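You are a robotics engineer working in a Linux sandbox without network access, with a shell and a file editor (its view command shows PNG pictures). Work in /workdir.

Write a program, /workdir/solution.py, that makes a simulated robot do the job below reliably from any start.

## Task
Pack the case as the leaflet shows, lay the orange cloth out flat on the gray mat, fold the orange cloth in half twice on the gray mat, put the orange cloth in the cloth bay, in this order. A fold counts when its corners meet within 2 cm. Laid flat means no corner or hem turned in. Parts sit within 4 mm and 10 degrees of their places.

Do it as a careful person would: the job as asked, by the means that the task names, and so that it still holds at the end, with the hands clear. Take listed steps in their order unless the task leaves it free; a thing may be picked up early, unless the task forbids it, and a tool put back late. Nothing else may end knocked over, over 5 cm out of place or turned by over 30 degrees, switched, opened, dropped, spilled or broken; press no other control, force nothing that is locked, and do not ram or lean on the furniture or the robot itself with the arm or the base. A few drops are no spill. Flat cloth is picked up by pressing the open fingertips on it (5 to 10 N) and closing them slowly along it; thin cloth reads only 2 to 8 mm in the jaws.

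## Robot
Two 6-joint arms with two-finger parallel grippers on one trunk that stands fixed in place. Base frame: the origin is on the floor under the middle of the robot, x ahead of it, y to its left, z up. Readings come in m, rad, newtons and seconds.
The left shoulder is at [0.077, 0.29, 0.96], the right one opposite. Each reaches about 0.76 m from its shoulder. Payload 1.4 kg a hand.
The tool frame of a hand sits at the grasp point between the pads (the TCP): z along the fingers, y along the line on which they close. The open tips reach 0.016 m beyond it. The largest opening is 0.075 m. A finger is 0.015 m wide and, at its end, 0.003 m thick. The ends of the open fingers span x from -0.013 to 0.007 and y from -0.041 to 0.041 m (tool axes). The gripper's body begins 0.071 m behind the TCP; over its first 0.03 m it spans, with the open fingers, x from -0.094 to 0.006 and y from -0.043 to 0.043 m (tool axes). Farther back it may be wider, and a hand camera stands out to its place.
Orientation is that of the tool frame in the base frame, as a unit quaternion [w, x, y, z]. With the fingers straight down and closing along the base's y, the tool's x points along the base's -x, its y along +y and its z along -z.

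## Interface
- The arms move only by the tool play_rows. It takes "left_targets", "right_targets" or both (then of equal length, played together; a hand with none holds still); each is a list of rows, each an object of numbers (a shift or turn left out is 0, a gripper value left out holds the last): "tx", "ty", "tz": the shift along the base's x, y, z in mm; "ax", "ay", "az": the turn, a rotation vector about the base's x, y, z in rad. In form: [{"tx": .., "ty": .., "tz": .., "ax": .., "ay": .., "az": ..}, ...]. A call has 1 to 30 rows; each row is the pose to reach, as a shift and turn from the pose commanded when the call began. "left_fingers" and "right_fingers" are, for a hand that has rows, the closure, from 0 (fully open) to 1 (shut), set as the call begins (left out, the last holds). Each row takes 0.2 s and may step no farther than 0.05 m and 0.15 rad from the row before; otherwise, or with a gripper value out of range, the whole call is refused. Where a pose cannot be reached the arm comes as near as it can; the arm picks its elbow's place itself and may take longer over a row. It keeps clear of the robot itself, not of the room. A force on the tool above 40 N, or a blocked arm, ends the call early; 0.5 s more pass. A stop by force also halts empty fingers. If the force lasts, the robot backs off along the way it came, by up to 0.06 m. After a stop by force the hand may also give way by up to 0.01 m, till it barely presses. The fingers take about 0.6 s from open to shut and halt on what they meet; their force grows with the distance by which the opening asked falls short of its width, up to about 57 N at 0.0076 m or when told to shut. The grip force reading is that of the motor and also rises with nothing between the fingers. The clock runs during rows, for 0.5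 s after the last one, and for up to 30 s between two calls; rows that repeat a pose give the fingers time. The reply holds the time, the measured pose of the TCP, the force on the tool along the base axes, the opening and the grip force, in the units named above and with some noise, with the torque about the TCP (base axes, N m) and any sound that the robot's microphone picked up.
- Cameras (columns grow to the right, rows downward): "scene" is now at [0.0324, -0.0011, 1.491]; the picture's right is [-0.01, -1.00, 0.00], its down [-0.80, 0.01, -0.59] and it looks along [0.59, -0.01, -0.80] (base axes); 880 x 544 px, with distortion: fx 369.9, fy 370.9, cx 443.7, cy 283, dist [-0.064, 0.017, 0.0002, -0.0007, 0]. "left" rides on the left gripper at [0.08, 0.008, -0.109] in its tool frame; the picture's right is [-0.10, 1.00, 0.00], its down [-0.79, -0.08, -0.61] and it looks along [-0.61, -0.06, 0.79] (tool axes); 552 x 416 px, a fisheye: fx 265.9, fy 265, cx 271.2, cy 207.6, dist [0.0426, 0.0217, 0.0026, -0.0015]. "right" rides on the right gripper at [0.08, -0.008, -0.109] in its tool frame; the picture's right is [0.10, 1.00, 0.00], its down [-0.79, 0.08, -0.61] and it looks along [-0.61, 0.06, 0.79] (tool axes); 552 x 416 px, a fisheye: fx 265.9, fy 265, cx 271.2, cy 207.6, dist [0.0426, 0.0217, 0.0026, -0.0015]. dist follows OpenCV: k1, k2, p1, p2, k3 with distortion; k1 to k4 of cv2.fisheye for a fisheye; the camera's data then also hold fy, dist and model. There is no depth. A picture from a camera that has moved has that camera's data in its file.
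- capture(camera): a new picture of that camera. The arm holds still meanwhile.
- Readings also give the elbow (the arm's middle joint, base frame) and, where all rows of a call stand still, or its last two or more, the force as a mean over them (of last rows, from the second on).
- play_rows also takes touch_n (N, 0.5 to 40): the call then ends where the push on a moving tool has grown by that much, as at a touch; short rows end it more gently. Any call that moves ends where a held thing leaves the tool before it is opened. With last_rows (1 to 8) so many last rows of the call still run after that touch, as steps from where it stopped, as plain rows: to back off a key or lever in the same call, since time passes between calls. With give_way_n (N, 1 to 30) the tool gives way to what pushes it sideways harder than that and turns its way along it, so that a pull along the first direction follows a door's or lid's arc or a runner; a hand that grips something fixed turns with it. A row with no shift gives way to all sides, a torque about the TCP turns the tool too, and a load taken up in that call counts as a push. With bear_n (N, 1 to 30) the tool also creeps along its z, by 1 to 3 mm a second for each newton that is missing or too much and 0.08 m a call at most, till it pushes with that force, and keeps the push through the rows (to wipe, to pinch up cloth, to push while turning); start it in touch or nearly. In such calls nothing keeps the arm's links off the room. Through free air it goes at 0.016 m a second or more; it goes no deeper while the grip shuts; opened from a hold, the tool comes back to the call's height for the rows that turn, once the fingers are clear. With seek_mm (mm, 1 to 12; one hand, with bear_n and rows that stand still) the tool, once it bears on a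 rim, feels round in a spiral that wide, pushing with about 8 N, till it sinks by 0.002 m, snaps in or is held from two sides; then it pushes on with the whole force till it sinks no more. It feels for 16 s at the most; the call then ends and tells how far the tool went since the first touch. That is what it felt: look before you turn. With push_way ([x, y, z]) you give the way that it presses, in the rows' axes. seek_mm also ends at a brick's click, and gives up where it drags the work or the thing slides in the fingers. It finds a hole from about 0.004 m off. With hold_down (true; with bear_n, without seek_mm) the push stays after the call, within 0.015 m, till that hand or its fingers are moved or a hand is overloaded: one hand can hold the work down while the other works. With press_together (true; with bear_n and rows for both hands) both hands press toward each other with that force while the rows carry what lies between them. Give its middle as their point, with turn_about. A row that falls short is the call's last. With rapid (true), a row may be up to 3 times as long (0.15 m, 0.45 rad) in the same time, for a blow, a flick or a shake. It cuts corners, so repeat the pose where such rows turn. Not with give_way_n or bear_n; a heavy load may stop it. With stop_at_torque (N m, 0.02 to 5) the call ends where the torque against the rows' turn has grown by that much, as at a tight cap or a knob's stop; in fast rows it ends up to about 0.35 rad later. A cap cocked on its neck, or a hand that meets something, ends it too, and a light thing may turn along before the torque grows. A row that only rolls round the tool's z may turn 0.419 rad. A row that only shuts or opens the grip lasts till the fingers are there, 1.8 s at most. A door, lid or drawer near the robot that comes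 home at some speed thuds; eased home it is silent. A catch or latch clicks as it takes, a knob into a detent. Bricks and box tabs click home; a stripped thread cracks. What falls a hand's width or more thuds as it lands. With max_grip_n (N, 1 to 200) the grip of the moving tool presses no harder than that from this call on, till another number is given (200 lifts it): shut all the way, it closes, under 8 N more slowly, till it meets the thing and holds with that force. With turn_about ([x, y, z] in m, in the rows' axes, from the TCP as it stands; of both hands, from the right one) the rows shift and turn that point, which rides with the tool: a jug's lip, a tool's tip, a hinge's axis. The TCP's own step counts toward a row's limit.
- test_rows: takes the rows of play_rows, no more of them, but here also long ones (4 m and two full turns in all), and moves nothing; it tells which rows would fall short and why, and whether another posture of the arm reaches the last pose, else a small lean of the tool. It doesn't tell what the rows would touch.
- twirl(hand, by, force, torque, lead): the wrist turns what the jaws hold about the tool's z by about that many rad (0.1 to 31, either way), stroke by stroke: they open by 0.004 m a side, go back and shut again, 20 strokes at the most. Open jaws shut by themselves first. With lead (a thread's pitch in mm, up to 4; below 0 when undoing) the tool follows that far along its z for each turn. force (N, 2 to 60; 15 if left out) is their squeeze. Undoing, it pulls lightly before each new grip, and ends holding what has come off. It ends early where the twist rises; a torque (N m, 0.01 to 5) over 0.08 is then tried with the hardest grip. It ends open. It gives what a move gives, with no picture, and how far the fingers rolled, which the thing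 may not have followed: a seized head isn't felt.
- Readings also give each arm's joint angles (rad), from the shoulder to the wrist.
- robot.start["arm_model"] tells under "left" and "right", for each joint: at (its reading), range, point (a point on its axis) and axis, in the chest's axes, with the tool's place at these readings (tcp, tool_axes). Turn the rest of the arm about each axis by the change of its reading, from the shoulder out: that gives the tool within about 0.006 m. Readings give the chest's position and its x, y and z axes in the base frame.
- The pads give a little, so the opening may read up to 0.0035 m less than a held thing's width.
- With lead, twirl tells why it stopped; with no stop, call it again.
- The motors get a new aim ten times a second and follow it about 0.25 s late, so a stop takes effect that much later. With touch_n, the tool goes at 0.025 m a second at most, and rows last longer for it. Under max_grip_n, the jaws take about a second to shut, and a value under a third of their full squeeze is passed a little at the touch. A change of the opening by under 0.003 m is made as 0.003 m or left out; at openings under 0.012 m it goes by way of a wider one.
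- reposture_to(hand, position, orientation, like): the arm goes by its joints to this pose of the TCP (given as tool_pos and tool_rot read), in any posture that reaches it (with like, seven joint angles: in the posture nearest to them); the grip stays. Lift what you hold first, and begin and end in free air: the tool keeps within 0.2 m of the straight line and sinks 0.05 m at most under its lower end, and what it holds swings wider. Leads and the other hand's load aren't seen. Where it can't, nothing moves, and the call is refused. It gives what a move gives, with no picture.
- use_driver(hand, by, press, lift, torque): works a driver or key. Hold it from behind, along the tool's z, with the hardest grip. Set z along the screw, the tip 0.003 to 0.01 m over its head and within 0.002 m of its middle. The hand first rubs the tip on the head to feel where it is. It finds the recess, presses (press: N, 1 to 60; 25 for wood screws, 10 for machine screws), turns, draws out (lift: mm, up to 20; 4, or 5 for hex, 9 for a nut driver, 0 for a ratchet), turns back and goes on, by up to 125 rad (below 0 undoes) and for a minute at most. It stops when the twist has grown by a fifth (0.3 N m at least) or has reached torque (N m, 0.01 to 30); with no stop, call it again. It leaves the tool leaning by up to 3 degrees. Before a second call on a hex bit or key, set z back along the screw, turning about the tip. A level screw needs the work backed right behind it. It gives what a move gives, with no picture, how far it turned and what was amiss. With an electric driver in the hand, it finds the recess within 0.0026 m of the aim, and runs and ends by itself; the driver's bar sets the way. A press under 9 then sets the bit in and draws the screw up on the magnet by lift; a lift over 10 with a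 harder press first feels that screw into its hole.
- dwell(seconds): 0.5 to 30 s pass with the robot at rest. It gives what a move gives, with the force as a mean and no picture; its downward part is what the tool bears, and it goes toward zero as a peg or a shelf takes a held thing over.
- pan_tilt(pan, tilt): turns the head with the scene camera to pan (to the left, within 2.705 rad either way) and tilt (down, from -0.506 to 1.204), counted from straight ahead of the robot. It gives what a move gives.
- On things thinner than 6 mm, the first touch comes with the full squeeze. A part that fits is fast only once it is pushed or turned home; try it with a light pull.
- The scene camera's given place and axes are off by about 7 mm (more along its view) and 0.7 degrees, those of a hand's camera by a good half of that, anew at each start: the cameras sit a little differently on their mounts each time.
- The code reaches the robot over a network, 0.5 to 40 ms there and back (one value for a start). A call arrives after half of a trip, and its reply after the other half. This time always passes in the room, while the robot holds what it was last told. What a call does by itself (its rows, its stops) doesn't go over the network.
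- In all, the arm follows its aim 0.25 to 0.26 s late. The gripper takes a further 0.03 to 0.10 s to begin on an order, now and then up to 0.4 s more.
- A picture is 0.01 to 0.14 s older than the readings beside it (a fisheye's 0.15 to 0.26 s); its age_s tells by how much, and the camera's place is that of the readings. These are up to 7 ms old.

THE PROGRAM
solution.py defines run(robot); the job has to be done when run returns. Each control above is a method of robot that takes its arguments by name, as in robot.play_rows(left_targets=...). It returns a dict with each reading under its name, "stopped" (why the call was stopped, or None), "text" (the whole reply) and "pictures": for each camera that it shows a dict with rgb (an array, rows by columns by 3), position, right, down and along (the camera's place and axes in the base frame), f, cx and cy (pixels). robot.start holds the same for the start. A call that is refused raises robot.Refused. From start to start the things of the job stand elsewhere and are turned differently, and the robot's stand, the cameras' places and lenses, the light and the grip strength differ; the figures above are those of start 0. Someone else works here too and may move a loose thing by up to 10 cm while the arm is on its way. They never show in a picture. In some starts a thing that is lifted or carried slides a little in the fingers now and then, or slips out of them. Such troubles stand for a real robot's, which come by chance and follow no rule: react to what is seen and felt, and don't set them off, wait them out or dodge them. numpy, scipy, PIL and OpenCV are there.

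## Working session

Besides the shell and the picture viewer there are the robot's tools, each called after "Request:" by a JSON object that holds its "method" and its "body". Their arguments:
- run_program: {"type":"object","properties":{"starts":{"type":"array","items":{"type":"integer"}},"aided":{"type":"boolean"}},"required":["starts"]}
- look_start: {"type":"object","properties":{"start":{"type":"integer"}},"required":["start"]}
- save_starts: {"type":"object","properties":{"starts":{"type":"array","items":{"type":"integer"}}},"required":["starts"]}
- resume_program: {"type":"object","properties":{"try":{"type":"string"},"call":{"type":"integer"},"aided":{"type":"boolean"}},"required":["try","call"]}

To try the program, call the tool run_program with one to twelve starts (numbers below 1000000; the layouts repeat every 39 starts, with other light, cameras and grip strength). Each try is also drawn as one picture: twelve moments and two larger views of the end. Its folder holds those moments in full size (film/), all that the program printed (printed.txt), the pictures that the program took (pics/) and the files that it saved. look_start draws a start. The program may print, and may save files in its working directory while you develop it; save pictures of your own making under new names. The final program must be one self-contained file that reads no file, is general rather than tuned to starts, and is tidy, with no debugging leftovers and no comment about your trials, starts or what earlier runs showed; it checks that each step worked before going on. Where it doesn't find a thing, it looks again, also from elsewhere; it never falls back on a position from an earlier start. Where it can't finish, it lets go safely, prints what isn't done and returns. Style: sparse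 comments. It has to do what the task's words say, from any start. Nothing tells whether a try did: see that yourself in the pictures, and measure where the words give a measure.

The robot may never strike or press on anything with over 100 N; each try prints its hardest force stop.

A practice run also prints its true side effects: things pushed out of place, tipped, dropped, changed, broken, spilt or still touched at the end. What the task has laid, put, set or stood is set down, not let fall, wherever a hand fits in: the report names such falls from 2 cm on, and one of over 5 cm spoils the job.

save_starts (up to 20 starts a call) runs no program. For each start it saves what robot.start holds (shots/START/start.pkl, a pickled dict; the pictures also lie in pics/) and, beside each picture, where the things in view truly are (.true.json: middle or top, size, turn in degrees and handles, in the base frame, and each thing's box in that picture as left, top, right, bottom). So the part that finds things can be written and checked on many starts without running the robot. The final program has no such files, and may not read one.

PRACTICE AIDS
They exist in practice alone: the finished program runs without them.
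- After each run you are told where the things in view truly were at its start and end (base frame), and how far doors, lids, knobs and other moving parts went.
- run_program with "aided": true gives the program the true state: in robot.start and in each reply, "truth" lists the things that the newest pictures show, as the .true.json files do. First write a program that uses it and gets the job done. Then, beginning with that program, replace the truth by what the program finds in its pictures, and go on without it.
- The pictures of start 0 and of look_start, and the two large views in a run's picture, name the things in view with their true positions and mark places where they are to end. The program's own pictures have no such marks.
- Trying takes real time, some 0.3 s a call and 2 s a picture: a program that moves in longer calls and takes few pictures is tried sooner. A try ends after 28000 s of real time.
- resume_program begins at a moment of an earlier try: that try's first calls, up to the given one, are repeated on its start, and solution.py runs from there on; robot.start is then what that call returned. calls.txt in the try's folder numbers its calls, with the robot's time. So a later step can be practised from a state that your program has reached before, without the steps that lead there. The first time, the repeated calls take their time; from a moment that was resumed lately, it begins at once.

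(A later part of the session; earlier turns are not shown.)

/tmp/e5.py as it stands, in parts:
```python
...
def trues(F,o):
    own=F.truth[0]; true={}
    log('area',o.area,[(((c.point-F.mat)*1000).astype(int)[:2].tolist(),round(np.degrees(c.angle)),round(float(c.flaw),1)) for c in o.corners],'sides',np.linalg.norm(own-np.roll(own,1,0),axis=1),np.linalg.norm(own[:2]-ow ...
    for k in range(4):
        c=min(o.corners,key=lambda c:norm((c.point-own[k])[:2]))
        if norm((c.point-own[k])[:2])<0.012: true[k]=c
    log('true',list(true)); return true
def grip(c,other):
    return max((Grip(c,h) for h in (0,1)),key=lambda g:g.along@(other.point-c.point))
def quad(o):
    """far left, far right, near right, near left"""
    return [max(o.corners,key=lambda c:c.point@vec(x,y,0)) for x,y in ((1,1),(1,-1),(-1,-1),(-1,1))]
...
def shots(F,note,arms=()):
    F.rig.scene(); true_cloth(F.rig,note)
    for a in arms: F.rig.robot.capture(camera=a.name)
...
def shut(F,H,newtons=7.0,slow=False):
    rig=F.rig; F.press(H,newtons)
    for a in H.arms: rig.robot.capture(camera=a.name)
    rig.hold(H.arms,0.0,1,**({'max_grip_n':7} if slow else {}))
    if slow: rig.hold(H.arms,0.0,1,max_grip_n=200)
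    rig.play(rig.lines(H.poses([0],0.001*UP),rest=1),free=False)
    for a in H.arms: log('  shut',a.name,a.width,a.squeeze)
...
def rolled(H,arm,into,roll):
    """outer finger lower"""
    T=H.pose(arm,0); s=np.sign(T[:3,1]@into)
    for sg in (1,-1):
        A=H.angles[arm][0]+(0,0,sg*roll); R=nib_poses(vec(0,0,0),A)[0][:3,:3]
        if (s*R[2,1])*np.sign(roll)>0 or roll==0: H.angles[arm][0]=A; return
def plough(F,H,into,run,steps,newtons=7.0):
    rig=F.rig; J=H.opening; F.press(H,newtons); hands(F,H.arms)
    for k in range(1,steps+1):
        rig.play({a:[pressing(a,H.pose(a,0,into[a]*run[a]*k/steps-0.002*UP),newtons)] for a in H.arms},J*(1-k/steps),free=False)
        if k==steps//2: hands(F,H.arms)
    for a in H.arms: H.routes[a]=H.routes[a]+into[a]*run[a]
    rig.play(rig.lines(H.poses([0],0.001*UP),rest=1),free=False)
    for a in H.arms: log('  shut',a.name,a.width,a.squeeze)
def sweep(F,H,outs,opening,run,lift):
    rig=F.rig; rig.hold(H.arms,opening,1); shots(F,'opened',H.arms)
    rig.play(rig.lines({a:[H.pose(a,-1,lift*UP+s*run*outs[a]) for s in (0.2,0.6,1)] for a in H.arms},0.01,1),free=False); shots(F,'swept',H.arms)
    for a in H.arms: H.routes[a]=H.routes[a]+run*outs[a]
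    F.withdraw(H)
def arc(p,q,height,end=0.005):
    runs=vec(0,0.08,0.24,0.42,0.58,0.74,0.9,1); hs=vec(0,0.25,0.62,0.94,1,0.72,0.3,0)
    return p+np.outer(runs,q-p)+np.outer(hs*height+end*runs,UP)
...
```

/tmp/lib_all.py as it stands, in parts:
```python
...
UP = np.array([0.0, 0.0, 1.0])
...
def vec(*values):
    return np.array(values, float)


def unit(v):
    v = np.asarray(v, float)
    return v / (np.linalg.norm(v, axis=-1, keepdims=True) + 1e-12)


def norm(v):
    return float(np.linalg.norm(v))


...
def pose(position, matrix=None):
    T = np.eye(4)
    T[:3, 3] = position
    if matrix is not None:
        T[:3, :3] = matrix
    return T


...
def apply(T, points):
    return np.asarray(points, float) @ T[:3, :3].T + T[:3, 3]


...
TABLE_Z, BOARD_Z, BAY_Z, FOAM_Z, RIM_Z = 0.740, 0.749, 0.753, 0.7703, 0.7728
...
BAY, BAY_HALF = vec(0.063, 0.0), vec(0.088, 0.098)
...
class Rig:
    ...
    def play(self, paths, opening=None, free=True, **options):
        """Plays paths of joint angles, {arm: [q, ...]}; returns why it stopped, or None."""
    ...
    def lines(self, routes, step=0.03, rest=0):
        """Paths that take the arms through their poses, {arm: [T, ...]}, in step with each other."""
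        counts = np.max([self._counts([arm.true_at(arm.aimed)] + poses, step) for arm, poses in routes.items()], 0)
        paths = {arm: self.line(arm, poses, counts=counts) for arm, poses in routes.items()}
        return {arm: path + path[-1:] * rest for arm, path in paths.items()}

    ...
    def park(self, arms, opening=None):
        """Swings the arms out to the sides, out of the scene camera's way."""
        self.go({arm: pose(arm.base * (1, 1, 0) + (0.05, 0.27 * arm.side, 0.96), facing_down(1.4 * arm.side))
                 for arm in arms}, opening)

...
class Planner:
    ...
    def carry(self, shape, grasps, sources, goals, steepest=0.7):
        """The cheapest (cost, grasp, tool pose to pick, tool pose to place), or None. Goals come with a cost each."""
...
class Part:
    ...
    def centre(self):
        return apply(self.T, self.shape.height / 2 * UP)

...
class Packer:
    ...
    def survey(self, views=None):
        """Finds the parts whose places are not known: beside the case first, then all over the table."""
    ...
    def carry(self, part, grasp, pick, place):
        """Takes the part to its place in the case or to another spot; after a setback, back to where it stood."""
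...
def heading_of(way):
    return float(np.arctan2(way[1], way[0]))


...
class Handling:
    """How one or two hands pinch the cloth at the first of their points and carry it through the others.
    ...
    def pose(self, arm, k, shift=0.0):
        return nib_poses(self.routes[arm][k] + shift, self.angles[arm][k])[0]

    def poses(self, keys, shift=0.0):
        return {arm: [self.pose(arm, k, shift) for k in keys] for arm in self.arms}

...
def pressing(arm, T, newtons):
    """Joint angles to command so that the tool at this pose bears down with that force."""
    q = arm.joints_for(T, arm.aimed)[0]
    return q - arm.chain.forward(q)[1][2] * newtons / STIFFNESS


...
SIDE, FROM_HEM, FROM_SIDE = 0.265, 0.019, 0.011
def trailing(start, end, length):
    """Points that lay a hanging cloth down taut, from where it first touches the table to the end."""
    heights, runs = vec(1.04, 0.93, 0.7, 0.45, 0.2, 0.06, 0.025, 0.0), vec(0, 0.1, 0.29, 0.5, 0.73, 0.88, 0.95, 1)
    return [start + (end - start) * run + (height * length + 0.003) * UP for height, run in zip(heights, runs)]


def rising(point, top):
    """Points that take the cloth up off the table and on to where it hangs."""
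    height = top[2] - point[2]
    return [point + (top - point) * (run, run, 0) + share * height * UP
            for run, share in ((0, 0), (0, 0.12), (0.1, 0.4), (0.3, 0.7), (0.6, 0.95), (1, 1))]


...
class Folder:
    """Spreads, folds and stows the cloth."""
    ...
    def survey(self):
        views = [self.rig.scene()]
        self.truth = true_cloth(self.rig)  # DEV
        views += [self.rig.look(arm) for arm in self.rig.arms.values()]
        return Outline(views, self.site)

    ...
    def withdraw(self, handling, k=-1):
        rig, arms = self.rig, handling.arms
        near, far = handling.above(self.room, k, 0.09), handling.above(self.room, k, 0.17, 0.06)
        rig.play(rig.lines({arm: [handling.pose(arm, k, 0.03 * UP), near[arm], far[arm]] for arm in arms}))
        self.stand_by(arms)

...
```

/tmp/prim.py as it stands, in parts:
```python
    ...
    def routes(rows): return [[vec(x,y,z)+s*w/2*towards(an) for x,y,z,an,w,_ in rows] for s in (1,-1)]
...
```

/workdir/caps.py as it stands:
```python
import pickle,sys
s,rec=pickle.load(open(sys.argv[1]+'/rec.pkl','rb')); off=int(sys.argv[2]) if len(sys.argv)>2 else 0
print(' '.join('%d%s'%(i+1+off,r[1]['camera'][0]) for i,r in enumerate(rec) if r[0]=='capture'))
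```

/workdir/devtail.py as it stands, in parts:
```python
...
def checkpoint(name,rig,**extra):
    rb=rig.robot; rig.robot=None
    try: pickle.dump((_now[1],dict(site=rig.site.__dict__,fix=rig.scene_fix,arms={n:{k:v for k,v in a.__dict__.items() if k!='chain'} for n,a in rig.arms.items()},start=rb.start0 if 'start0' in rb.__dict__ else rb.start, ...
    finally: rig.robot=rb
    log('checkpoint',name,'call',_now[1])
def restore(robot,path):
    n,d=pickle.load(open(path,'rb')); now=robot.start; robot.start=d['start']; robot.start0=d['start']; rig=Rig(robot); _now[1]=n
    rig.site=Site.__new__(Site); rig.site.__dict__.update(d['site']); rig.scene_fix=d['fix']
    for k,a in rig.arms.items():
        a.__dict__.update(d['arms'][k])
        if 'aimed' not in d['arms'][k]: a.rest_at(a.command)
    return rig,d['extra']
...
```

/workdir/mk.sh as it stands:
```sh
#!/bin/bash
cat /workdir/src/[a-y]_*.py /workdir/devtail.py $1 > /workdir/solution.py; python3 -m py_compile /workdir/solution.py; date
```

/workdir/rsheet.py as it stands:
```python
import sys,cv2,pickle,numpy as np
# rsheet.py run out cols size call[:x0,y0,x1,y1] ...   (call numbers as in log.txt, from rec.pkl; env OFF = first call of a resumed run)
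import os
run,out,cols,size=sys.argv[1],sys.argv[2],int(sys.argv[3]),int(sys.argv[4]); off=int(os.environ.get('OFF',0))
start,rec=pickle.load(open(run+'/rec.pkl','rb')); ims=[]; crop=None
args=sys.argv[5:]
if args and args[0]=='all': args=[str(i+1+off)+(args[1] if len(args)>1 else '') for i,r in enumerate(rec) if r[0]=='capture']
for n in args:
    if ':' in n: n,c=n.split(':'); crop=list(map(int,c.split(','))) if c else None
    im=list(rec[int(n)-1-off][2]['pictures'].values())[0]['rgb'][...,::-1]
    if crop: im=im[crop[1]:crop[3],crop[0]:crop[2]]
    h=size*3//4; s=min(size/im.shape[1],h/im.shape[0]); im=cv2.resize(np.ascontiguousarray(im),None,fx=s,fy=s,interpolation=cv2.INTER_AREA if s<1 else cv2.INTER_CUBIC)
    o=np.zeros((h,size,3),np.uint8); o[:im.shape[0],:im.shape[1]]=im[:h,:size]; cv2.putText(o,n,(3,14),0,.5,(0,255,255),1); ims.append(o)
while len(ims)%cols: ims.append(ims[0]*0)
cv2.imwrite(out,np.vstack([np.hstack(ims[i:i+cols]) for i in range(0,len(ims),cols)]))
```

View /workdir/v/a1.png

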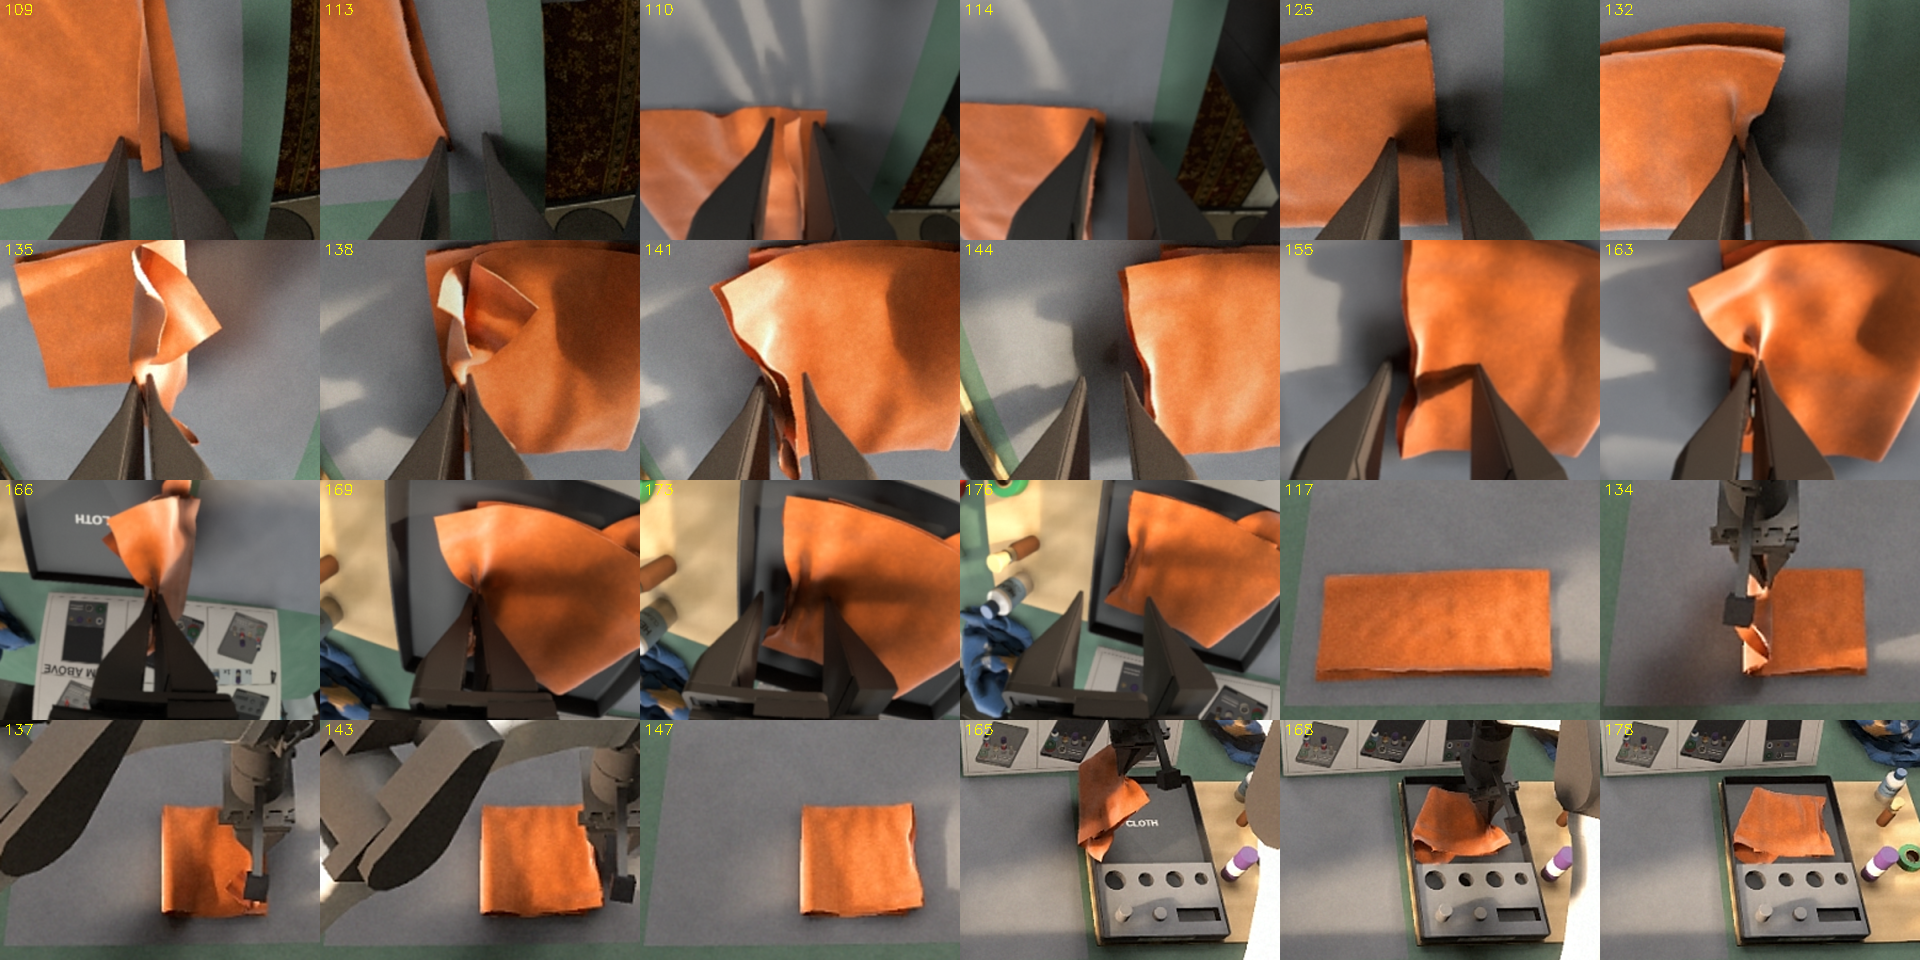

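```bash
cd /workdir
cat > /tmp/x.py <<'E'
def experiment(robot):
    rig,_=restore(robot,'/workdir/runs/017_start7/cp_s4.pkl'); F=Folder(rig); L,R=rig.left,rig.right
    o=F.survey(); trues(F,o); fl,fr,nr,nl=quad(o)
    grips={L:grip(fl,fr),R:grip(fr,fl)}; ends={L:grip(nl,nr),R:grip(nr,nl)}
    for a,g in grips.items(): g.point=g.point+(0.022-0.015-FROM_HEM)*g.into+0.012*g.along
    H=Handling(F.room,{a:arc(g.point,ends[a].point+(0.024-FROM_HEM)*ends[a].into+0.012*ends[a].along,0.105) for a,g in grips.items()},{a:g.closing for a,g in grips.items()},slack=0.3)
    shut(F,H); shots(F,'pinched'); F.carry(H,range(1,8),0.03); shots(F,'arrived')
    sweep(F,H,{a:g.into for a,g in grips.items()},0.02,0.035,-0.001)
    o=F.survey(); trues(F,o); checkpoint('f1',rig)
    fl,fr,nr,nl=quad(o); into=-unit(fr.point+nr.point-fl.point-nl.point); J=0.03
    p=(fr.point*0.44+nr.point*0.56)+(J/2-0.004)*into; q=(fl.point*0.42+nl.point*0.58)-(0.034+J/2)*into
    H=Handling(F.room,{R:arc(p,q,0.1,0.008)},{R:heading_of(into)},opening=J,slack=0.15); rolled(H,R,into,0.04)
    plough(F,H,{R:into},{R:J/2},3); shots(F,'pinched',H.arms); F.carry(H,range(1,8),0.02); shots(F,'arrived',H.arms)
    sweep(F,H,{R:into},0.02,0.04,0.0)
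    o=F.survey(); trues(F,o); checkpoint('f2',rig)
    fl,fr,nr,nl=quad(o); into=-unit(fr.point+nr.point-fl.point-nl.point); J=0.044
    p=(fr.point*0.42+nr.point*0.58)+(J/2-0.004)*into; bay=apply(rig.site.poses['case'],vec(*BAY,BAY_Z)[:3])
    end=bay+vec(-0.008,-0.036,0); start=bay+vec(-0.008,0.07,0)
    route=rising(p,vec(*start[:2],BAY_Z+0.16))[:4]; route[2][2]=TABLE_Z+0.07; route[3]=p+(start-p)*(0.35,0.35,0)+0.13*UP
    route=np.array(route+[start+0.135*UP]+trailing(start,end,0.11)[1:])-J/2*into*np.r_[0,np.ones(11)][:,None]
    route[-1][2]+=0.003
    H=Handling(F.room,{R:route},{R:heading_of(into)},opening=J,slack=0.15); rolled(H,R,into,0.07)
    plough(F,H,{R:into},{R:J/2},4); shots(F,'pinched',H.arms); F.carry(H,range(1,5),0.02,0); shots(F,'top',H.arms); F.carry(H,range(5,12),0.02); shots(F,'arrived',H.arms)
    for k in (1,2): rig.play({R:[pressing(R,H.pose(R,-1,-into*0.011*k-0.005*UP),3)]},J*k/2,free=False)
    shots(F,'opened',H.arms); rig.play(rig.lines(H.poses([-1],0.08*UP-0.02*into),rest=1)); shots(F,'up',H.arms); rig.park([R]); shots(F,'end')
E
cat /tmp/common.py /tmp/x.py > /tmp/e5.py; ./mk.sh /tmp/e5.py; cat ol.py; ls shots/0 shots/0/*; cat dev.py
```

```text
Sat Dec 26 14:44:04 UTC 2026
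from dev import *
def draw(v,site,o,size=400,half=0.25,mid=None,note=''):
    M=site.poses['mat'][:3,3] if mid is None else mid; k=size/2/half
    X,Y=np.meshgrid(M[0]+half-np.arange(size)/k,M[1]+half-np.arange(size)/k,indexing='ij')
    im=sample(v.rgb.astype(np.float32),v.project(np.stack([X,Y,X*0+.741],-1))).astype(np.uint8).copy()
    px=lambda p:(int(round((M[1]+half-p[1])*k)),int(round((M[0]+half-p[0])*k)))
    if o is not None:
      for c in o.corners:
        cv2.circle(im,px(c.point),3,(0,255,255),1); cv2.putText(im,'%.1f'%c.flaw,(px(c.point)[0]+4,px(c.point)[1]),0,.4,(255,255,0))
    cv2.putText(im,note,(2,12),0,.45,(255,255,0))
    return im,px
if __name__=='__main__':
  ims=[]
  for s in STARTS:
    rig,views,d=load_rig('runs/008_start%d/cp_cal.pkl'%s); t=time.time(); o=Outline(views[0],rig.site); F=Folder(rig)
    c=min(o.corners,key=lambda c:c.flaw); t1=time.time(); H=F.kite(c)
    print(s,'%.2f %.2f'%(t1-t,time.time()-t1),o.area,H.cost,H.angles[rig.left][[0,6,-1]].round(2).tolist() if np.isfinite(H.cost) else '')
    ims.append(draw(views[0],rig.site,o,300,0.2,o.middle,str(s))[0])
  tile(ims,4,'v/a.png')
shots/0/start.pkl

shots/0:
pics
start.pkl

shots/0/pics:
000_left.json
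000_left.png
000_left.true.json
000_right.json
000_right.png
000_right.true.json
000_scene.json
000_scene.png
000_scene.true.json
import sys,glob,pickle,time,os
src=''.join(open(f).read() for f in sorted(glob.glob('/workdir/src/[a-y]_*.py')))
open('/tmp/lib_all.py','w').write(src)
exec(compile(src,'/tmp/lib_all.py','exec'))
np.set_printoptions(precision=4,suppress=True,linewidth=200)
from truth import truth
def unpack_views(ds):
    out=[]
    for d in ds:
        v=View.__new__(View); v.__dict__.update(d); v._tones={}; v.shades=None; out.append(v)
    return out
def load_cp(path):
    n,d=pickle.load(open(path,'rb'))
    site=Site.__new__(Site); site.__dict__.update(d['site'])
    return site,unpack_views(d['extra'].get('views',[])),d
def tile(ims,cols,out):
    h=max(i.shape[0] for i in ims); w=max(i.shape[1] for i in ims)
    ims=[cv2.copyMakeBorder(i,0,h-i.shape[0],0,w-i.shape[1],0) for i in ims]
    while len(ims)%cols: ims.append(ims[0]*0)
    cv2.imwrite(out,np.vstack([np.hstack(ims[i:i+cols]) for i in range(0,len(ims),cols)])[...,::-1])
TRUE_NAMES={'head cleaner bottle':'cleaner bottle'}
def true_parts(s,site,T=None):
    T=T or truth(s%39); C=site.poses['case']; off=-vec(*[t for t in truth(s%39) if t['name']=='tape care case'][0]['centre'][:2],0)
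    out={}
    for t in T:
        n=TRUE_NAMES.get(t['name'],t['name'])
        if n=='leader roll': n='red leader roll' if 'red leader roll' not in out else 'green leader roll'
        if n in SHAPES and n not in out: out[n]=(apply(C,t['centre']+off),np.radians(t['yaw'])+rotvec(C[:3,:3])[2],t['tilt'])
    return out
STARTS=(0,1,4,7,8,11,14,19,25,32,33,35)
def log(*a):
    if os.environ.get('L'): print(*a)
class FakeRobot:
    Refused=RuntimeError
    def __init__(s,start): s.start=start
def load_rig(path):
    site,views,d=load_cp(path); rig=Rig(FakeRobot(d['start'])); rig.site=site; rig.scene_fix=d['fix']
    for k,a in rig.arms.items(): a.__dict__.update(d['arms'][k])
    return rig,views,d
PICS=0
def true_cloth(*a): pass
```

Request:
{"method": "resume_program", "body": {"try": "runs/017_start7", "call": 88, "aided": true}}

```text
start 7: the program ran to its end; ended at 255 s after 85 calls; force stops 0; side effects: none; picture: runs/024_start7/film.png
truly, at the start (base frame, m): splicing block middle [0.474, -0.631, 0.755], turned 26.0 degrees; leader roll middle [0.389, -0.611, 0.748], turned 139.0 degrees; leader roll middle [0.383, -0.499, 0.757], turned -84.0 degrees; splicing roll middle [0.292, -0.558, 0.753], turned -172.0 degrees; head brush middle [0.461, -0.47, 0.784], turned 12.0 degrees; oil bottle middle [0.252, -0.619, 0.777], turned -132.0 degrees; head cleaner bottle middle [0.519, -0.488, 0.787], turned -111.0 degrees; swab tube middle [0.355, -0.419, 0.788], turned 50.0 degrees; orange cloth middle [0.414, 0.115, 0.757], its own corners [[0.416, 0.23, 0.741], [0.421, 0.134, 0.741], [0.478, 0.009, 0.741], [0.332, 0.11, 0.741]], 27% lying open; gray mat top [0.395, 0.04, 0.74], turned -90.0 degrees; cloth bay top [0.458, -0.282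, 0.753], turned -90.0 degrees; case board middle [0.395, -0.36, 0.744], turned -90.0 degrees; tape care case middle [0.395, -0.282, 0.774], turned -90.0 degrees
truly, at the end (base frame, m): splicing block middle [0.474, -0.631, 0.755], turned 26.0 degrees; leader roll middle [0.389, -0.611, 0.748], turned 139.0 degrees; leader roll middle [0.383, -0.499, 0.757], turned -84.0 degrees; splicing roll middle [0.292, -0.558, 0.753], turned -172.0 degrees; head brush middle [0.461, -0.47, 0.784], turned 12.0 degrees; oil bottle middle [0.252, -0.619, 0.777], turned -132.0 degrees; head cleaner bottle middle [0.519, -0.488, 0.787], turned -111.0 degrees; swab tube middle [0.355, -0.419, 0.788], turned 50.0 degrees; orange cloth middle [0.454, -0.287, 0.759], its own corners [[0.388, -0.228, 0.76], [0.392, -0.221, 0.762], [0.39, -0.234, 0.774], [0.39, -0.24, 0.754]], 24% lying open; gray mat top [0.395, 0.04, 0.74], turned -90.0 degrees; cloth bay top [0.458, -0.282, 0.753], turned -90.0 degrees; case board middle [0.395, -0.36, 0.744], turned -90.0 degrees; tape care case middle [0.395, -0.282, 0.774], turned -90.0 degrees
```

```bash
cd /workdir; for r in runs/024*; do echo $r; grep -v -e carried -e pressed $r/log.txt | cut -c1-170; python3 caps.py $r 88; done
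```

```text
runs/024_start7
[89 0s]  TRUE open 0.9800 top 0.7450 corners [[118, 160, 1], [114, -104, 1], [-149, -99, 1], [-148, 168, 1]]
[91 0s] area 0.0688 [([-147, -101], 84, 0.5), ([114, -103], 87, 0.6), ([115, 160], 87, 0.3), ([-149, 166], 87, 0.6)] sides [0.2661 0.264  0.263  0.267 ] [0.372  0.3777]
[91 0s] true [0, 1, 2, 3]
[91 0s] pinch [('left', [107, 138], [1.55, 0.0, 0.0], [1.55, -0.15, 0.0], np.float64(0.0)), ('right', [108, -80], [1.55, 0.3, 0.0], [1.55, 0.15, 0.0], np.float64(0.0))] c
[101 182s]   shut left 0.0017 56.5000
[101 182s]   shut right 0.0016 57.3000
[102 182s] pinched TRUE open 0.9500 top 0.7550 corners [[111, 160, 5], [105, -100, 3], [-143, -96, 1], [-135, 172, 1]]
[104 186s] arrived TRUE open 0.4900 top 0.7580 corners [[-125, 169, 2], [-121, -97, 8], [-145, -96, 1], [-147, 170, 4]]
[106 187s] opened TRUE open 0.5000 top 0.7560 corners [[-125, 165, 16], [-126, -97, 15], [-144, -95, 1], [-146, 170, 3]]
[110 189s] swept TRUE open 0.5000 top 0.7530 corners [[-153, 168, 13], [-161, -95, 11], [-173, -91, 1], [-162, 172, 2]]
[115 197s]  TRUE open 0.5000 top 0.7540 corners [[-150, 167, 14], [-161, -95, 12], [-172, -91, 1], [-162, 172, 2]]
[117 197s] area 0.0349 [([-170, -95], 93, 0.8), ([-39, -102], 90, 0.3), ([-32, 167], 90, 0.0), ([-162, 168], 90, 0.0)] sides [0.0177 0.2622 0.0161 0.2632] [0.2593 0.2672]
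[117 197s] true [0, 1, 2, 3]
[117 197s] checkpoint f1 call 117
[117 197s] pinch [('right', [-112, -87], [-0.03, 0.0, -0.04], [-0.03, 0.0, -0.25], np.float64(0.0))] cost 0.8057
[128 210s]   shut right 0.0025 27.7000
[129 210s] pinched TRUE open 0.4600 top 0.7550 corners [[-151, 161, 14], [-148, -98, 14], [-150, -98, 2], [-162, 166, 2]]
[132 215s] arrived TRUE open 0.2500 top 0.7690 corners [[-160, 167, 12], [-149, 114, 29], [-144, 106, 13], [-161, 171, 2]]
[135 216s] opened TRUE open 0.2500 top 0.7760 corners [[-160, 165, 12], [-153, 113, 36], [-145, 106, 26], [-161, 170, 1]]
[138 218s] swept TRUE open 0.2500 top 0.7670 corners [[-161, 166, 10], [-162, 173, 11], [-154, 165, 25], [-161, 169, 2]]
[142 224s]  TRUE open 0.2500 top 0.7670 corners [[-161, 166, 10], [-162, 173, 11], [-154, 164, 24], [-161, 169, 2]]
[144 224s] area 0.0173 [([-165, 39], 93, 0.5), ([-31, 39], 86, 0.5), ([-34, 171], 90, 0.4), ([-160, 174], 95, 0.7)] sides [0.0085 0.0071 0.0177 0.0236] [0.0158 0.0099]
[144 224s] true [0, 1, 3]
[144 224s] checkpoint f2 call 144
[144 224s] pinch [('right', [-109, 57], [-0.01, 0.0, -0.07], [-0.01, 0.0, 0.0], np.float64(0.0))] cost 0.0002
[156 238s]   shut right 0.0038 22.2000
[157 238s] pinched TRUE open 0.2100 top 0.7720 corners [[-166, 171, 11], [-168, 175, 11], [-166, 161, 22], [-167, 175, 2]]
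[160 244s] top TRUE open 0.0800 top 0.9120 corners [[3, -247, 52], [3, -245, 52], [0, -228, 71], [8, -264, 38]]
[163 247s] arrived TRUE open 0.2200 top 0.7860 corners [[-7, -267, 19], [-2, -261, 22], [-4, -274, 34], [-4, -275, 14]]
[167 250s] opened TRUE open 0.2400 top 0.7770 corners [[-8, -268, 19], [-3, -261, 21], [-4, -274, 34], [-5, -280, 14]]
[170 252s] up TRUE open 0.2400 top 0.7770 corners [[-7, -268, 20], [-3, -261, 22], [-5, -274, 34], [-5, -280, 14]]
[173 255s] end TRUE open 0.2400 top 0.7770 corners [[-7, -268, 20], [-3, -261, 22], [-5, -274, 34], [-5, -280, 14]]
[173 255s] wall 383.9139
89s 90l 91r 94l 95r 98l 99r 102s 104s 106s 107l 108r 110s 111l 112r 115s 116l 117r 120r 123r 125r 129s 130r 132s 133r 135s 136r 138s 139r 142s 143l 144r 147r 150r 153r 157s 158r 160s 161r 163s 164r 167s 168r 170s 171r 173s
```

```bash
cd /workdir; OFF=88 python3 rsheet.py runs/024_start7 v/a1.png 6 320 107:126,60,426,285 111 108 112 123 130 133 136 139 150 158 161:76,30,476,330 164 168 171 115:320,240,500,375 142 160:420,170,680,365 163 173:500,220,660,340 143:150,150,350,300 144:150,150,350,300
```

```text
(no output)
```

View /workdir/v/a1.png

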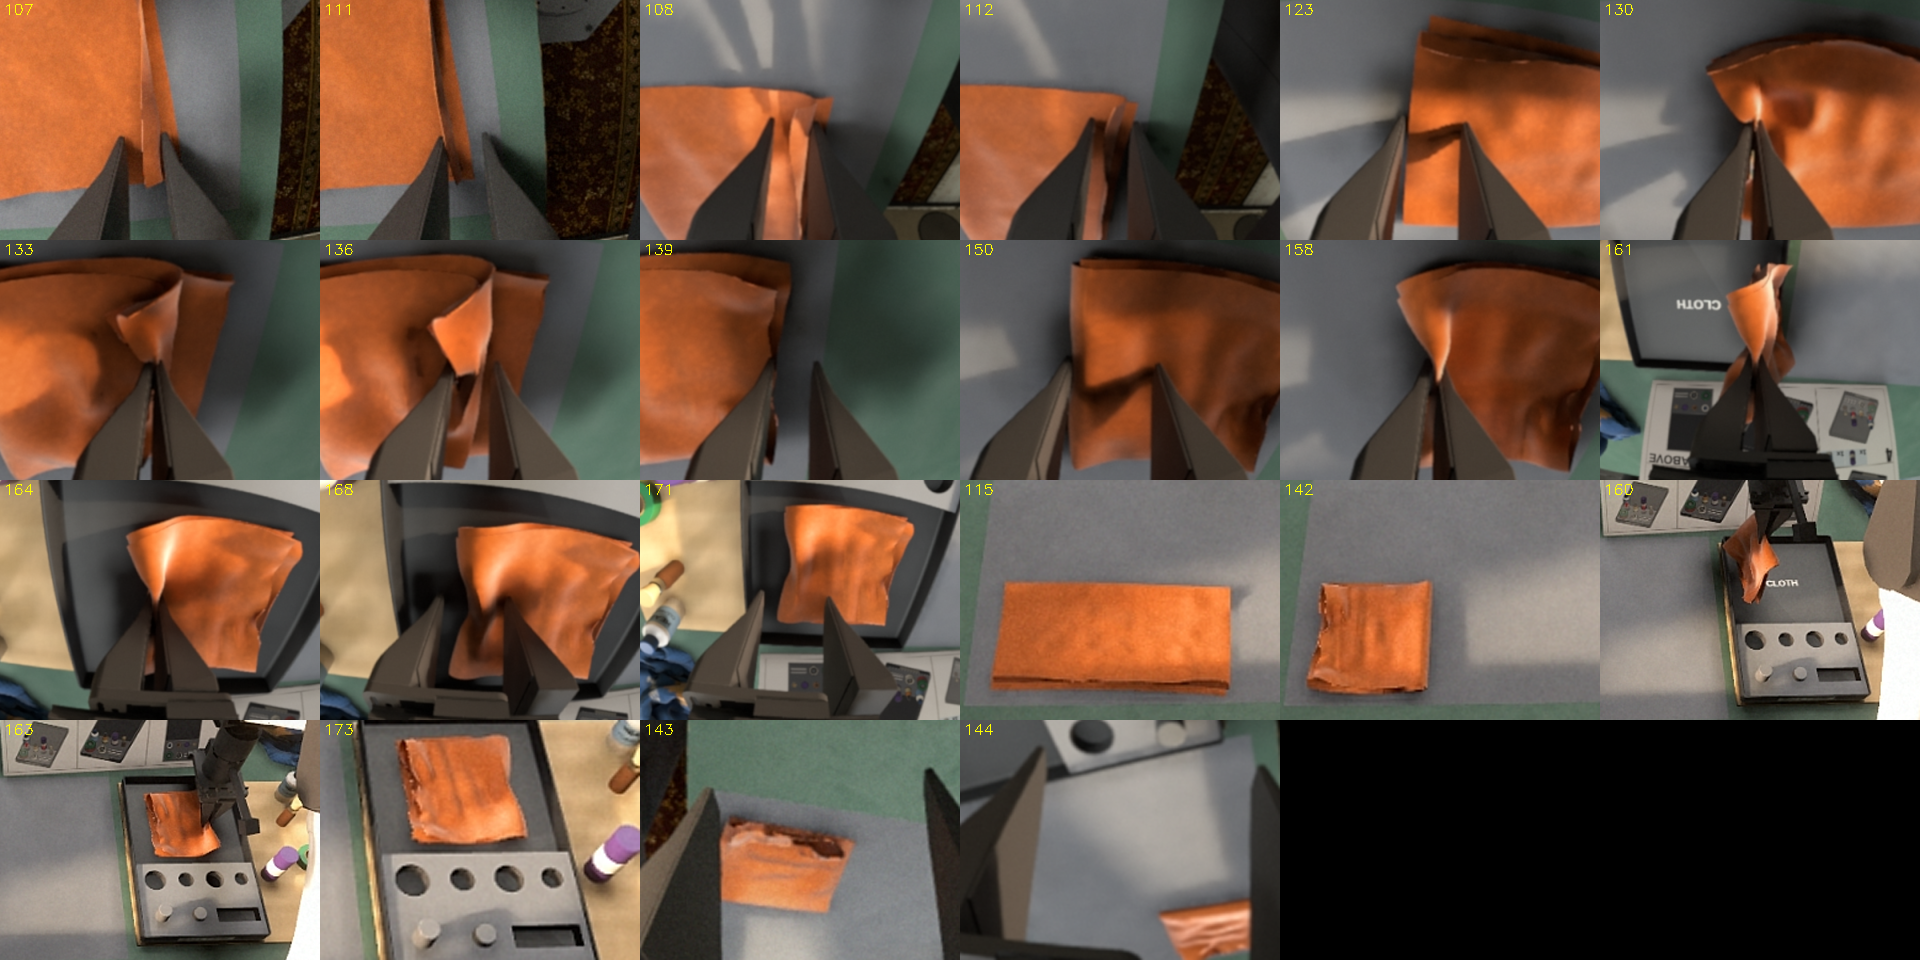

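```bash
cd /workdir
cat > /tmp/x.py <<'E'
def experiment(robot):
    rig,_=restore(robot,'/workdir/runs/017_start7/cp_s4.pkl'); F=Folder(rig); L,R=rig.left,rig.right
    o=F.survey(); trues(F,o); fl,fr,nr,nl=quad(o)
    grips={L:grip(fl,fr),R:grip(fr,fl)}; ends={L:grip(nl,nr),R:grip(nr,nl)}; J=0.028
    H=Handling(F.room,{a:arc(g.point+(J/2-0.004-FROM_HEM)*g.into+0.044*g.along,ends[a].point+(0.028+J/2-FROM_HEM)*ends[a].into+0.046*ends[a].along,0.105) for a,g in grips.items()},{a:g.closing for a,g in grips.items()},opening=J,slack=0.2)
    plough(F,H,{a:g.into for a,g in grips.items()},{a:J/2 for a in grips},3); shots(F,'pinched',H.arms); F.carry(H,range(1,5),0.03,0); shots(F,'top'); F.carry(H,range(5,8),0.03); shots(F,'arrived',H.arms)
    sweep(F,H,{a:g.into for a,g in grips.items()},0.02,0.04,0.002)
    o=F.survey(); trues(F,o); checkpoint('f1',rig)
    fl,fr,nr,nl=quad(o); into=-unit(fr.point+nr.point-fl.point-nl.point); J=0.03
    p=(fr.point*0.48+nr.point*0.52)+(J/2-0.004)*into; q=(fl.point*0.46+nl.point*0.54)-(0.032+J/2)*into
    H=Handling(F.room,{R:arc(p,q,0.1,0.008)},{R:heading_of(into)},opening=J,slack=0.15); rolled(H,R,into,0.04)
    plough(F,H,{R:into},{R:J/2},3); shots(F,'pinched',H.arms); F.carry(H,range(1,8),0.02); shots(F,'arrived',H.arms)
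    sweep(F,H,{R:into},0.02,0.04,0.002)
    o=F.survey(); trues(F,o); checkpoint('f2',rig)
E
cat /tmp/common.py /tmp/x.py > /tmp/e5.py; ./mk.sh /tmp/e5.py
```

```text
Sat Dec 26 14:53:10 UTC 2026
```

Request:
{"method": "resume_program", "body": {"try": "runs/017_start7", "call": 88, "aided": true}}

```text
start 7: the program ran to its end; ended at 218 s after 58 calls; force stops 0; side effects: care cloth is still touched; picture: runs/025_start7/film.png
truly, at the start (base frame, m): splicing block middle [0.474, -0.631, 0.755], turned 26.0 degrees; leader roll middle [0.389, -0.611, 0.748], turned 139.0 degrees; leader roll middle [0.383, -0.499, 0.757], turned -84.0 degrees; splicing roll middle [0.292, -0.558, 0.753], turned -172.0 degrees; head brush middle [0.461, -0.47, 0.784], turned 12.0 degrees; oil bottle middle [0.252, -0.619, 0.777], turned -132.0 degrees; head cleaner bottle middle [0.519, -0.488, 0.787], turned -111.0 degrees; swab tube middle [0.355, -0.419, 0.788], turned 50.0 degrees; orange cloth middle [0.414, 0.115, 0.757], its own corners [[0.416, 0.23, 0.741], [0.421, 0.134, 0.741], [0.478, 0.009, 0.741], [0.332, 0.11, 0.741]], 27% lying open; gray mat top [0.395, 0.04, 0.74], turned -90.0 degrees; cloth bay top [0.458, -0.282, 0.753], turned -90.0 degrees; case board middle [0.395, -0.36, 0.744], turned -90.0 degrees; tape care case middle [0.395, -0.282, 0.774], turned -90.0 degrees
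truly, at the end (base frame, m): splicing block middle [0.474, -0.631, 0.755], turned 26.0 degrees; leader roll middle [0.389, -0.611, 0.748], turned 139.0 degrees; leader roll middle [0.383, -0.499, 0.757], turned -84.0 degrees; splicing roll middle [0.292, -0.558, 0.753], turned -172.0 degrees; head brush middle [0.461, -0.47, 0.784], turned 12.0 degrees; oil bottle middle [0.252, -0.619, 0.777], turned -132.0 degrees; head cleaner bottle middle [0.519, -0.488, 0.787], turned -111.0 degrees; swab tube middle [0.355, -0.419, 0.788], turned 50.0 degrees; orange cloth middle [0.304, 0.135, 0.746], its own corners [[0.243, 0.197, 0.748], [0.279, 0.171, 0.742], [0.28, 0.141, 0.771], [0.244, 0.199, 0.743]], 24% lying open; gray mat top [0.395, 0.04, 0.74], turned -90.0 degrees; cloth bay top [0.458, -0.282, 0.753], turned -90.0 degrees
rig.lines({a:[H.pose(a,-1,lift*UP+s*run*outs[a]) for s in (0.2,0.6,1)] for a in H.arms},0.01,1),free=False); shots(F,'swept',H.arms)
             ~~~~~~~~~^^^^^^^^^^^^^^^^^^^^^^^^^^^^^^^^^^^^^^^^^^^^^^^^^^^^^^^^^^^^^^^^^^^^^^^^^^^^^^^^^^^^^^
  File "solution.py", line 783, in lines
    paths = {arm: self.line(arm, poses, counts=counts) for arm, poses in routes.items()}
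                  ~~~~~~~~~^^^^^^^^^^^^^^^^^^^^^^^^^^^
  File "solution.py", line 776, in line
    raise Unfinished("a pose is out of the %s arm's reach" % arm.name)
<run_path>.Unfinished: a pose is out of the right arm's reach
```

```bash
cd /workdir; for r in runs/025*; do echo $r; grep -v -e carried -e pressed $r/log.txt | cut -c1-190; python3 caps.py $r 88; done
```

```text
runs/025_start7
[89 0s]  TRUE open 0.9800 top 0.7450 corners [[118, 160, 1], [114, -104, 1], [-149, -99, 1], [-148, 168, 1]]
[91 0s] area 0.0688 [([-147, -101], 84, 0.5), ([114, -103], 88, 0.6), ([115, 160], 87, 0.3), ([-149, 167], 87, 0.6)] sides [0.2661 0.264  0.263  0.267 ] [0.372  0.3777]
[91 0s] true [0, 1, 2, 3]
[91 0s] pinch [('left', [104, 106], [1.55, -0.3, 0.0], [1.55, -0.3, 0.0], np.float64(0.0)), ('right', [106, -48], [1.55, 0.45, 0.0], [1.55, 0.45, 0.0], np.float64(0.0))] cost 0.9442
[105 184s]   shut left 0.0018 26.7000
[105 184s]   shut right 0.0016 26.4000
[106 184s] pinched TRUE open 0.9200 top 0.7500 corners [[117, 149, 1], [121, -87, 1], [-141, -102, 1], [-140, 165, 1]]
[110 186s] top TRUE open 0.5100 top 0.8560 corners [[-16, 156, 107], [-4, -79, 90], [-141, -102, 1], [-140, 165, 1]]
[112 189s] arrived TRUE open 0.4800 top 0.7540 corners [[-106, 158, 5], [-95, -83, 3], [-143, -102, 1], [-144, 164, 2]]
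[116 190s] opened TRUE open 0.4800 top 0.7630 corners [[-126, 159, 23], [-93, -76, 8], [-143, -102, 1], [-144, 164, 2]]
[120 192s] swept TRUE open 0.4900 top 0.7740 corners [[-155, 162, 5], [-141, -80, 34], [-151, -102, 1], [-152, 164, 2]]
[125 200s]  TRUE open 0.5000 top 0.7650 corners [[-153, 162, 10], [-156, -91, 25], [-151, -102, 1], [-152, 164, 2]]
[127 200s] area 0.0344 [([-146, -103], 99, 0.7), ([-26, -104], 87, 0.3), ([-24, 162], 91, 0.3), ([-152, 162], 91, 0.3)] sides [0.0083 0.2535 0.0269 0.266 ] [0.2642 0.2561]
[127 200s] true [0, 2, 3]
[127 200s] checkpoint f1 call 127
[127 200s] pinch [('right', [-88, -93], [0.01, 0.0, -0.04], [-0.14, 0.15, 0.0], np.float64(0.0))] cost 0.3837
[138 212s]   shut right 0.0034 20.5000
[139 212s] pinched TRUE open 0.4700 top 0.7670 corners [[-152, 156, 10], [-156, -92, 27], [-146, -105, 1], [-151, 159, 2]]
[142 217s] arrived TRUE open 0.2400 top 0.7850 corners [[-152, 157, 8], [-116, 132, 3], [-119, 99, 28], [-151, 159, 2]]
[145 218s] opened TRUE open 0.2400 top 0.7820 corners [[-152, 157, 8], [-116, 131, 2], [-115, 101, 31], [-151, 159, 3]]
[146 218s] Traceback (most recent call last):
  File "solution.py", line 2206, in run
    try: experiment(robot)
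         ~~~~~~~~~~^^^^^^^
  File "solution.py", line 2302, in experiment
    sweep(F,H,{R:into},0.02,0.04,0.002)
    ~~~~~^^^^^^^^^^^^^^^^^^^^^^^^^^^^^^
  File "solution.py", line 2284, in sweep
    rig.play(rig.lines({a:[H.pose(a,-1,lift*UP+s*run*outs[a]) for s in (0.2,0.6,1)] for a in H.arms},0.01,1),free=False); shots(F,'swept',H.arms)
             ~~~~~~~~~^^^^^^^^^^^^^^^^^^^^^^^^^^^^^^^^^^^^^^^^^^^^^^^^^^^^^^^^^^^^^^^^^^^^^^^^^^^^^^^^^^^^^^
  File "solution.py", line 783, in lines
    paths = {arm: self.line(arm, poses, counts=counts) for arm, poses in routes.items()}
                  ~~~~~~~~~^^^^^^^^^^^^^^^^^^^^^^^^^^^
  File "solution.py", line 776, in line
    raise Unfinished("a pose is out of the %s arm's reach" % arm.name)
<run_path>.Unfinished: a pose is out of the right arm's reach

[146 218s] wall 205.8434
89s 90l 91r 94l 95r 98l 99r 101l 102r 106s 107l 108r 110s 112s 113l 114r 116s 117l 118r 120s 121l 122r 125s 126l 127r 130r 133r 135r 139s 140r 142s 143r 145s 146r
```

```bash
cd /workdir; OFF=88 python3 rsheet.py runs/025_start7 v/a1.png 6 320 107:106,40,446,295 113 117 121 108 114 118 122 133 140 143 146 110:310,180,530,345 112:310,220,530,385 120 125:320,240,500,375 126:150,150,350,300 127:150,150,350,300
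```

```text
(no output)
```

View /workdir/v/a1.png

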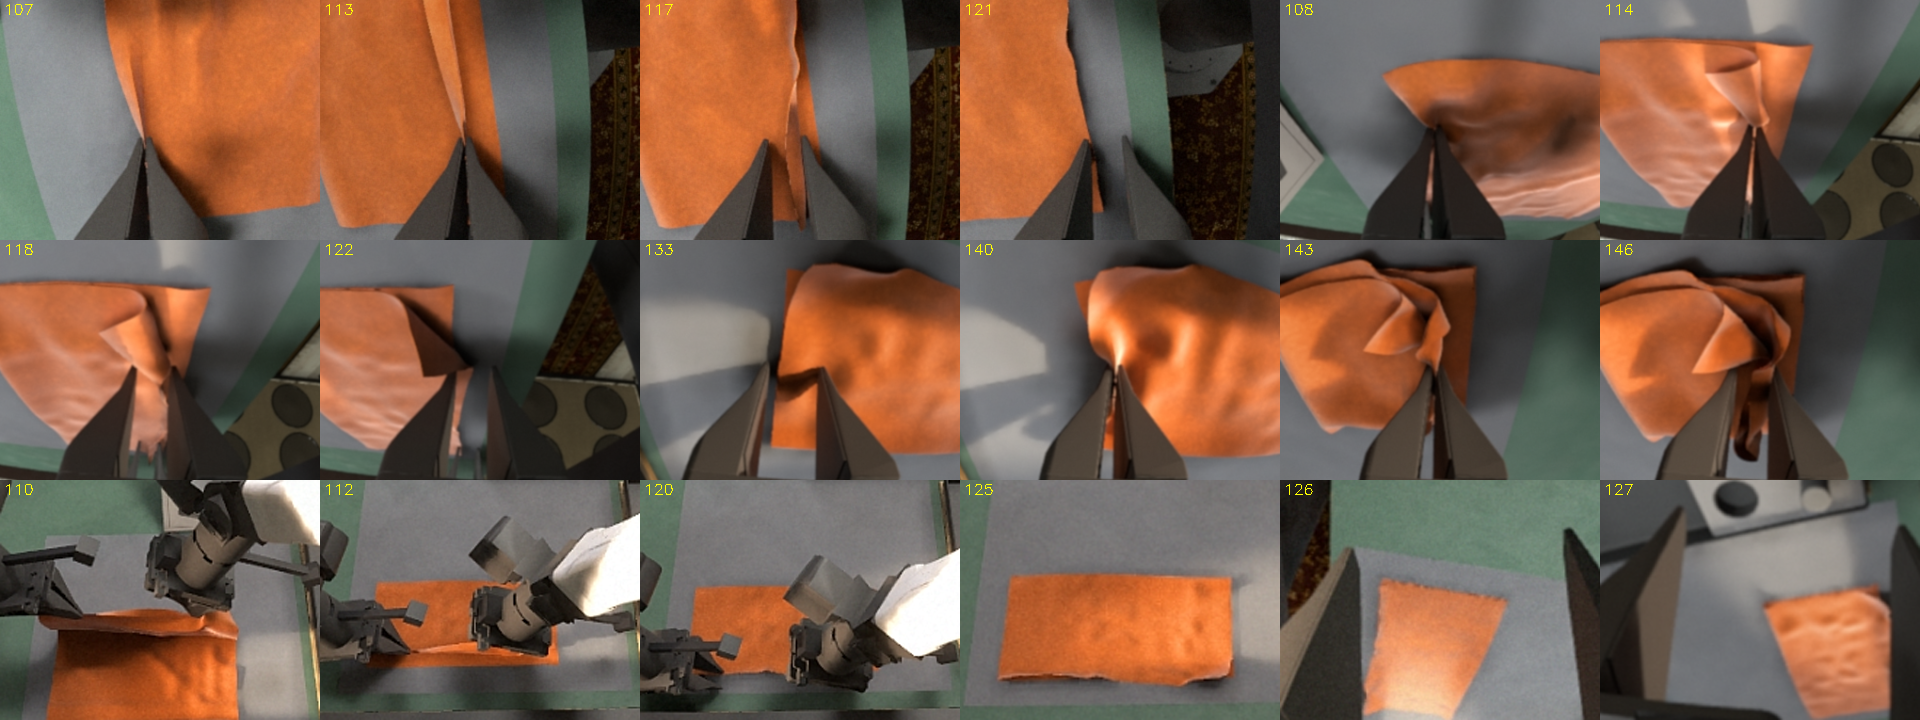

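```bash
cd /workdir
cat > /tmp/x.py <<'E'
def dab(F,arm,points,heading,z,newtons,opening=0.012):
    rig=F.rig
    for p in points:
        H=Handling(F.room,{arm:[p+z*UP]},{arm:heading},opening=opening,slack=0.3)
        rig.play(rig.lines(H.poses([0],0.035*UP),rest=1),opening)
        rig.play(rig.lines(H.poses([0],0.004*UP),0.012))
        rig.play({arm:[pressing(arm,H.pose(arm,0,-0.004*UP),newtons)]*6},free=False); shots(F,'dabbing',[arm])
        rig.play(rig.lines(H.poses([0],0.035*UP),rest=1),free=False); shots(F,'dabbed',[arm])
    F.withdraw(H)
def experiment(robot):
    rig,_=restore(robot,'/workdir/runs/017_start7/cp_s4.pkl'); F=Folder(rig); L,R=rig.left,rig.right
    o=F.survey(); trues(F,o); fl,fr,nr,nl=quad(o); J=0.024
    ml,mr=(fl.point+nl.point)/2,(fr.point+nr.point)/2; ax=unit(mr-ml); routes={}
    for a,p in ((L,ml+0.012*ax),(R,mr-0.012*ax)):
        start=vec(0.28,F.centre[1]+a.side*(norm(ml-mr)/2-0.012),TABLE_Z); end=start+(0.125,0,0)
        routes[a]=[p,p+0.03*UP,p+0.135*UP]+trailing(start,end,0.128); routes[a][-1]=routes[a][-1]+0.003*UP
    H=Handling(F.room,routes,{a:heading_of(ax)+np.pi/2 for a in routes},opening=J,slack=0.15)
    shut(F,H); shots(F,'pinched',H.arms); F.carry(H,range(1,4),0.025,2); shots(F,'top',H.arms); F.carry(H,range(4,11),0.02); shots(F,'arrived',H.arms)
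    sweep(F,H,{a:vec(1,0,0) for a in routes},0.02,0.03,0.001)
    o=F.survey(); trues(F,o); checkpoint('f1',rig)
    fl,fr,nr,nl=quad(o); into=-unit(fr.point+nr.point-fl.point-nl.point); J=0.03
    p=(fr.point*0.42+nr.point*0.58)+(J/2-0.004)*into; q=(fl.point*0.41+nl.point*0.59)-(0.032+J/2)*into
    H=Handling(F.room,{L:arc(p,q,0.1,0.008)},{L:heading_of(into)},opening=J,slack=0.15); rolled(H,L,into,0.04)
    plough(F,H,{L:into},{L:J/2},3); shots(F,'pinched',H.arms); F.carry(H,range(1,8),0.02); shots(F,'arrived',H.arms)
    sweep(F,H,{L:into},0.02,0.04,0.001)
    o=F.survey(); trues(F,o); checkpoint('f2',rig)
    fl,fr,nr,nl=quad(o); dab(F,L,[nl.point+0.015*nl.inward],np.pi/2,0.006,5)
E
cat /tmp/common.py /tmp/x.py > /tmp/e5.py; ./mk.sh /tmp/e5.py
```

```text
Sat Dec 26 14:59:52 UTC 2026
```

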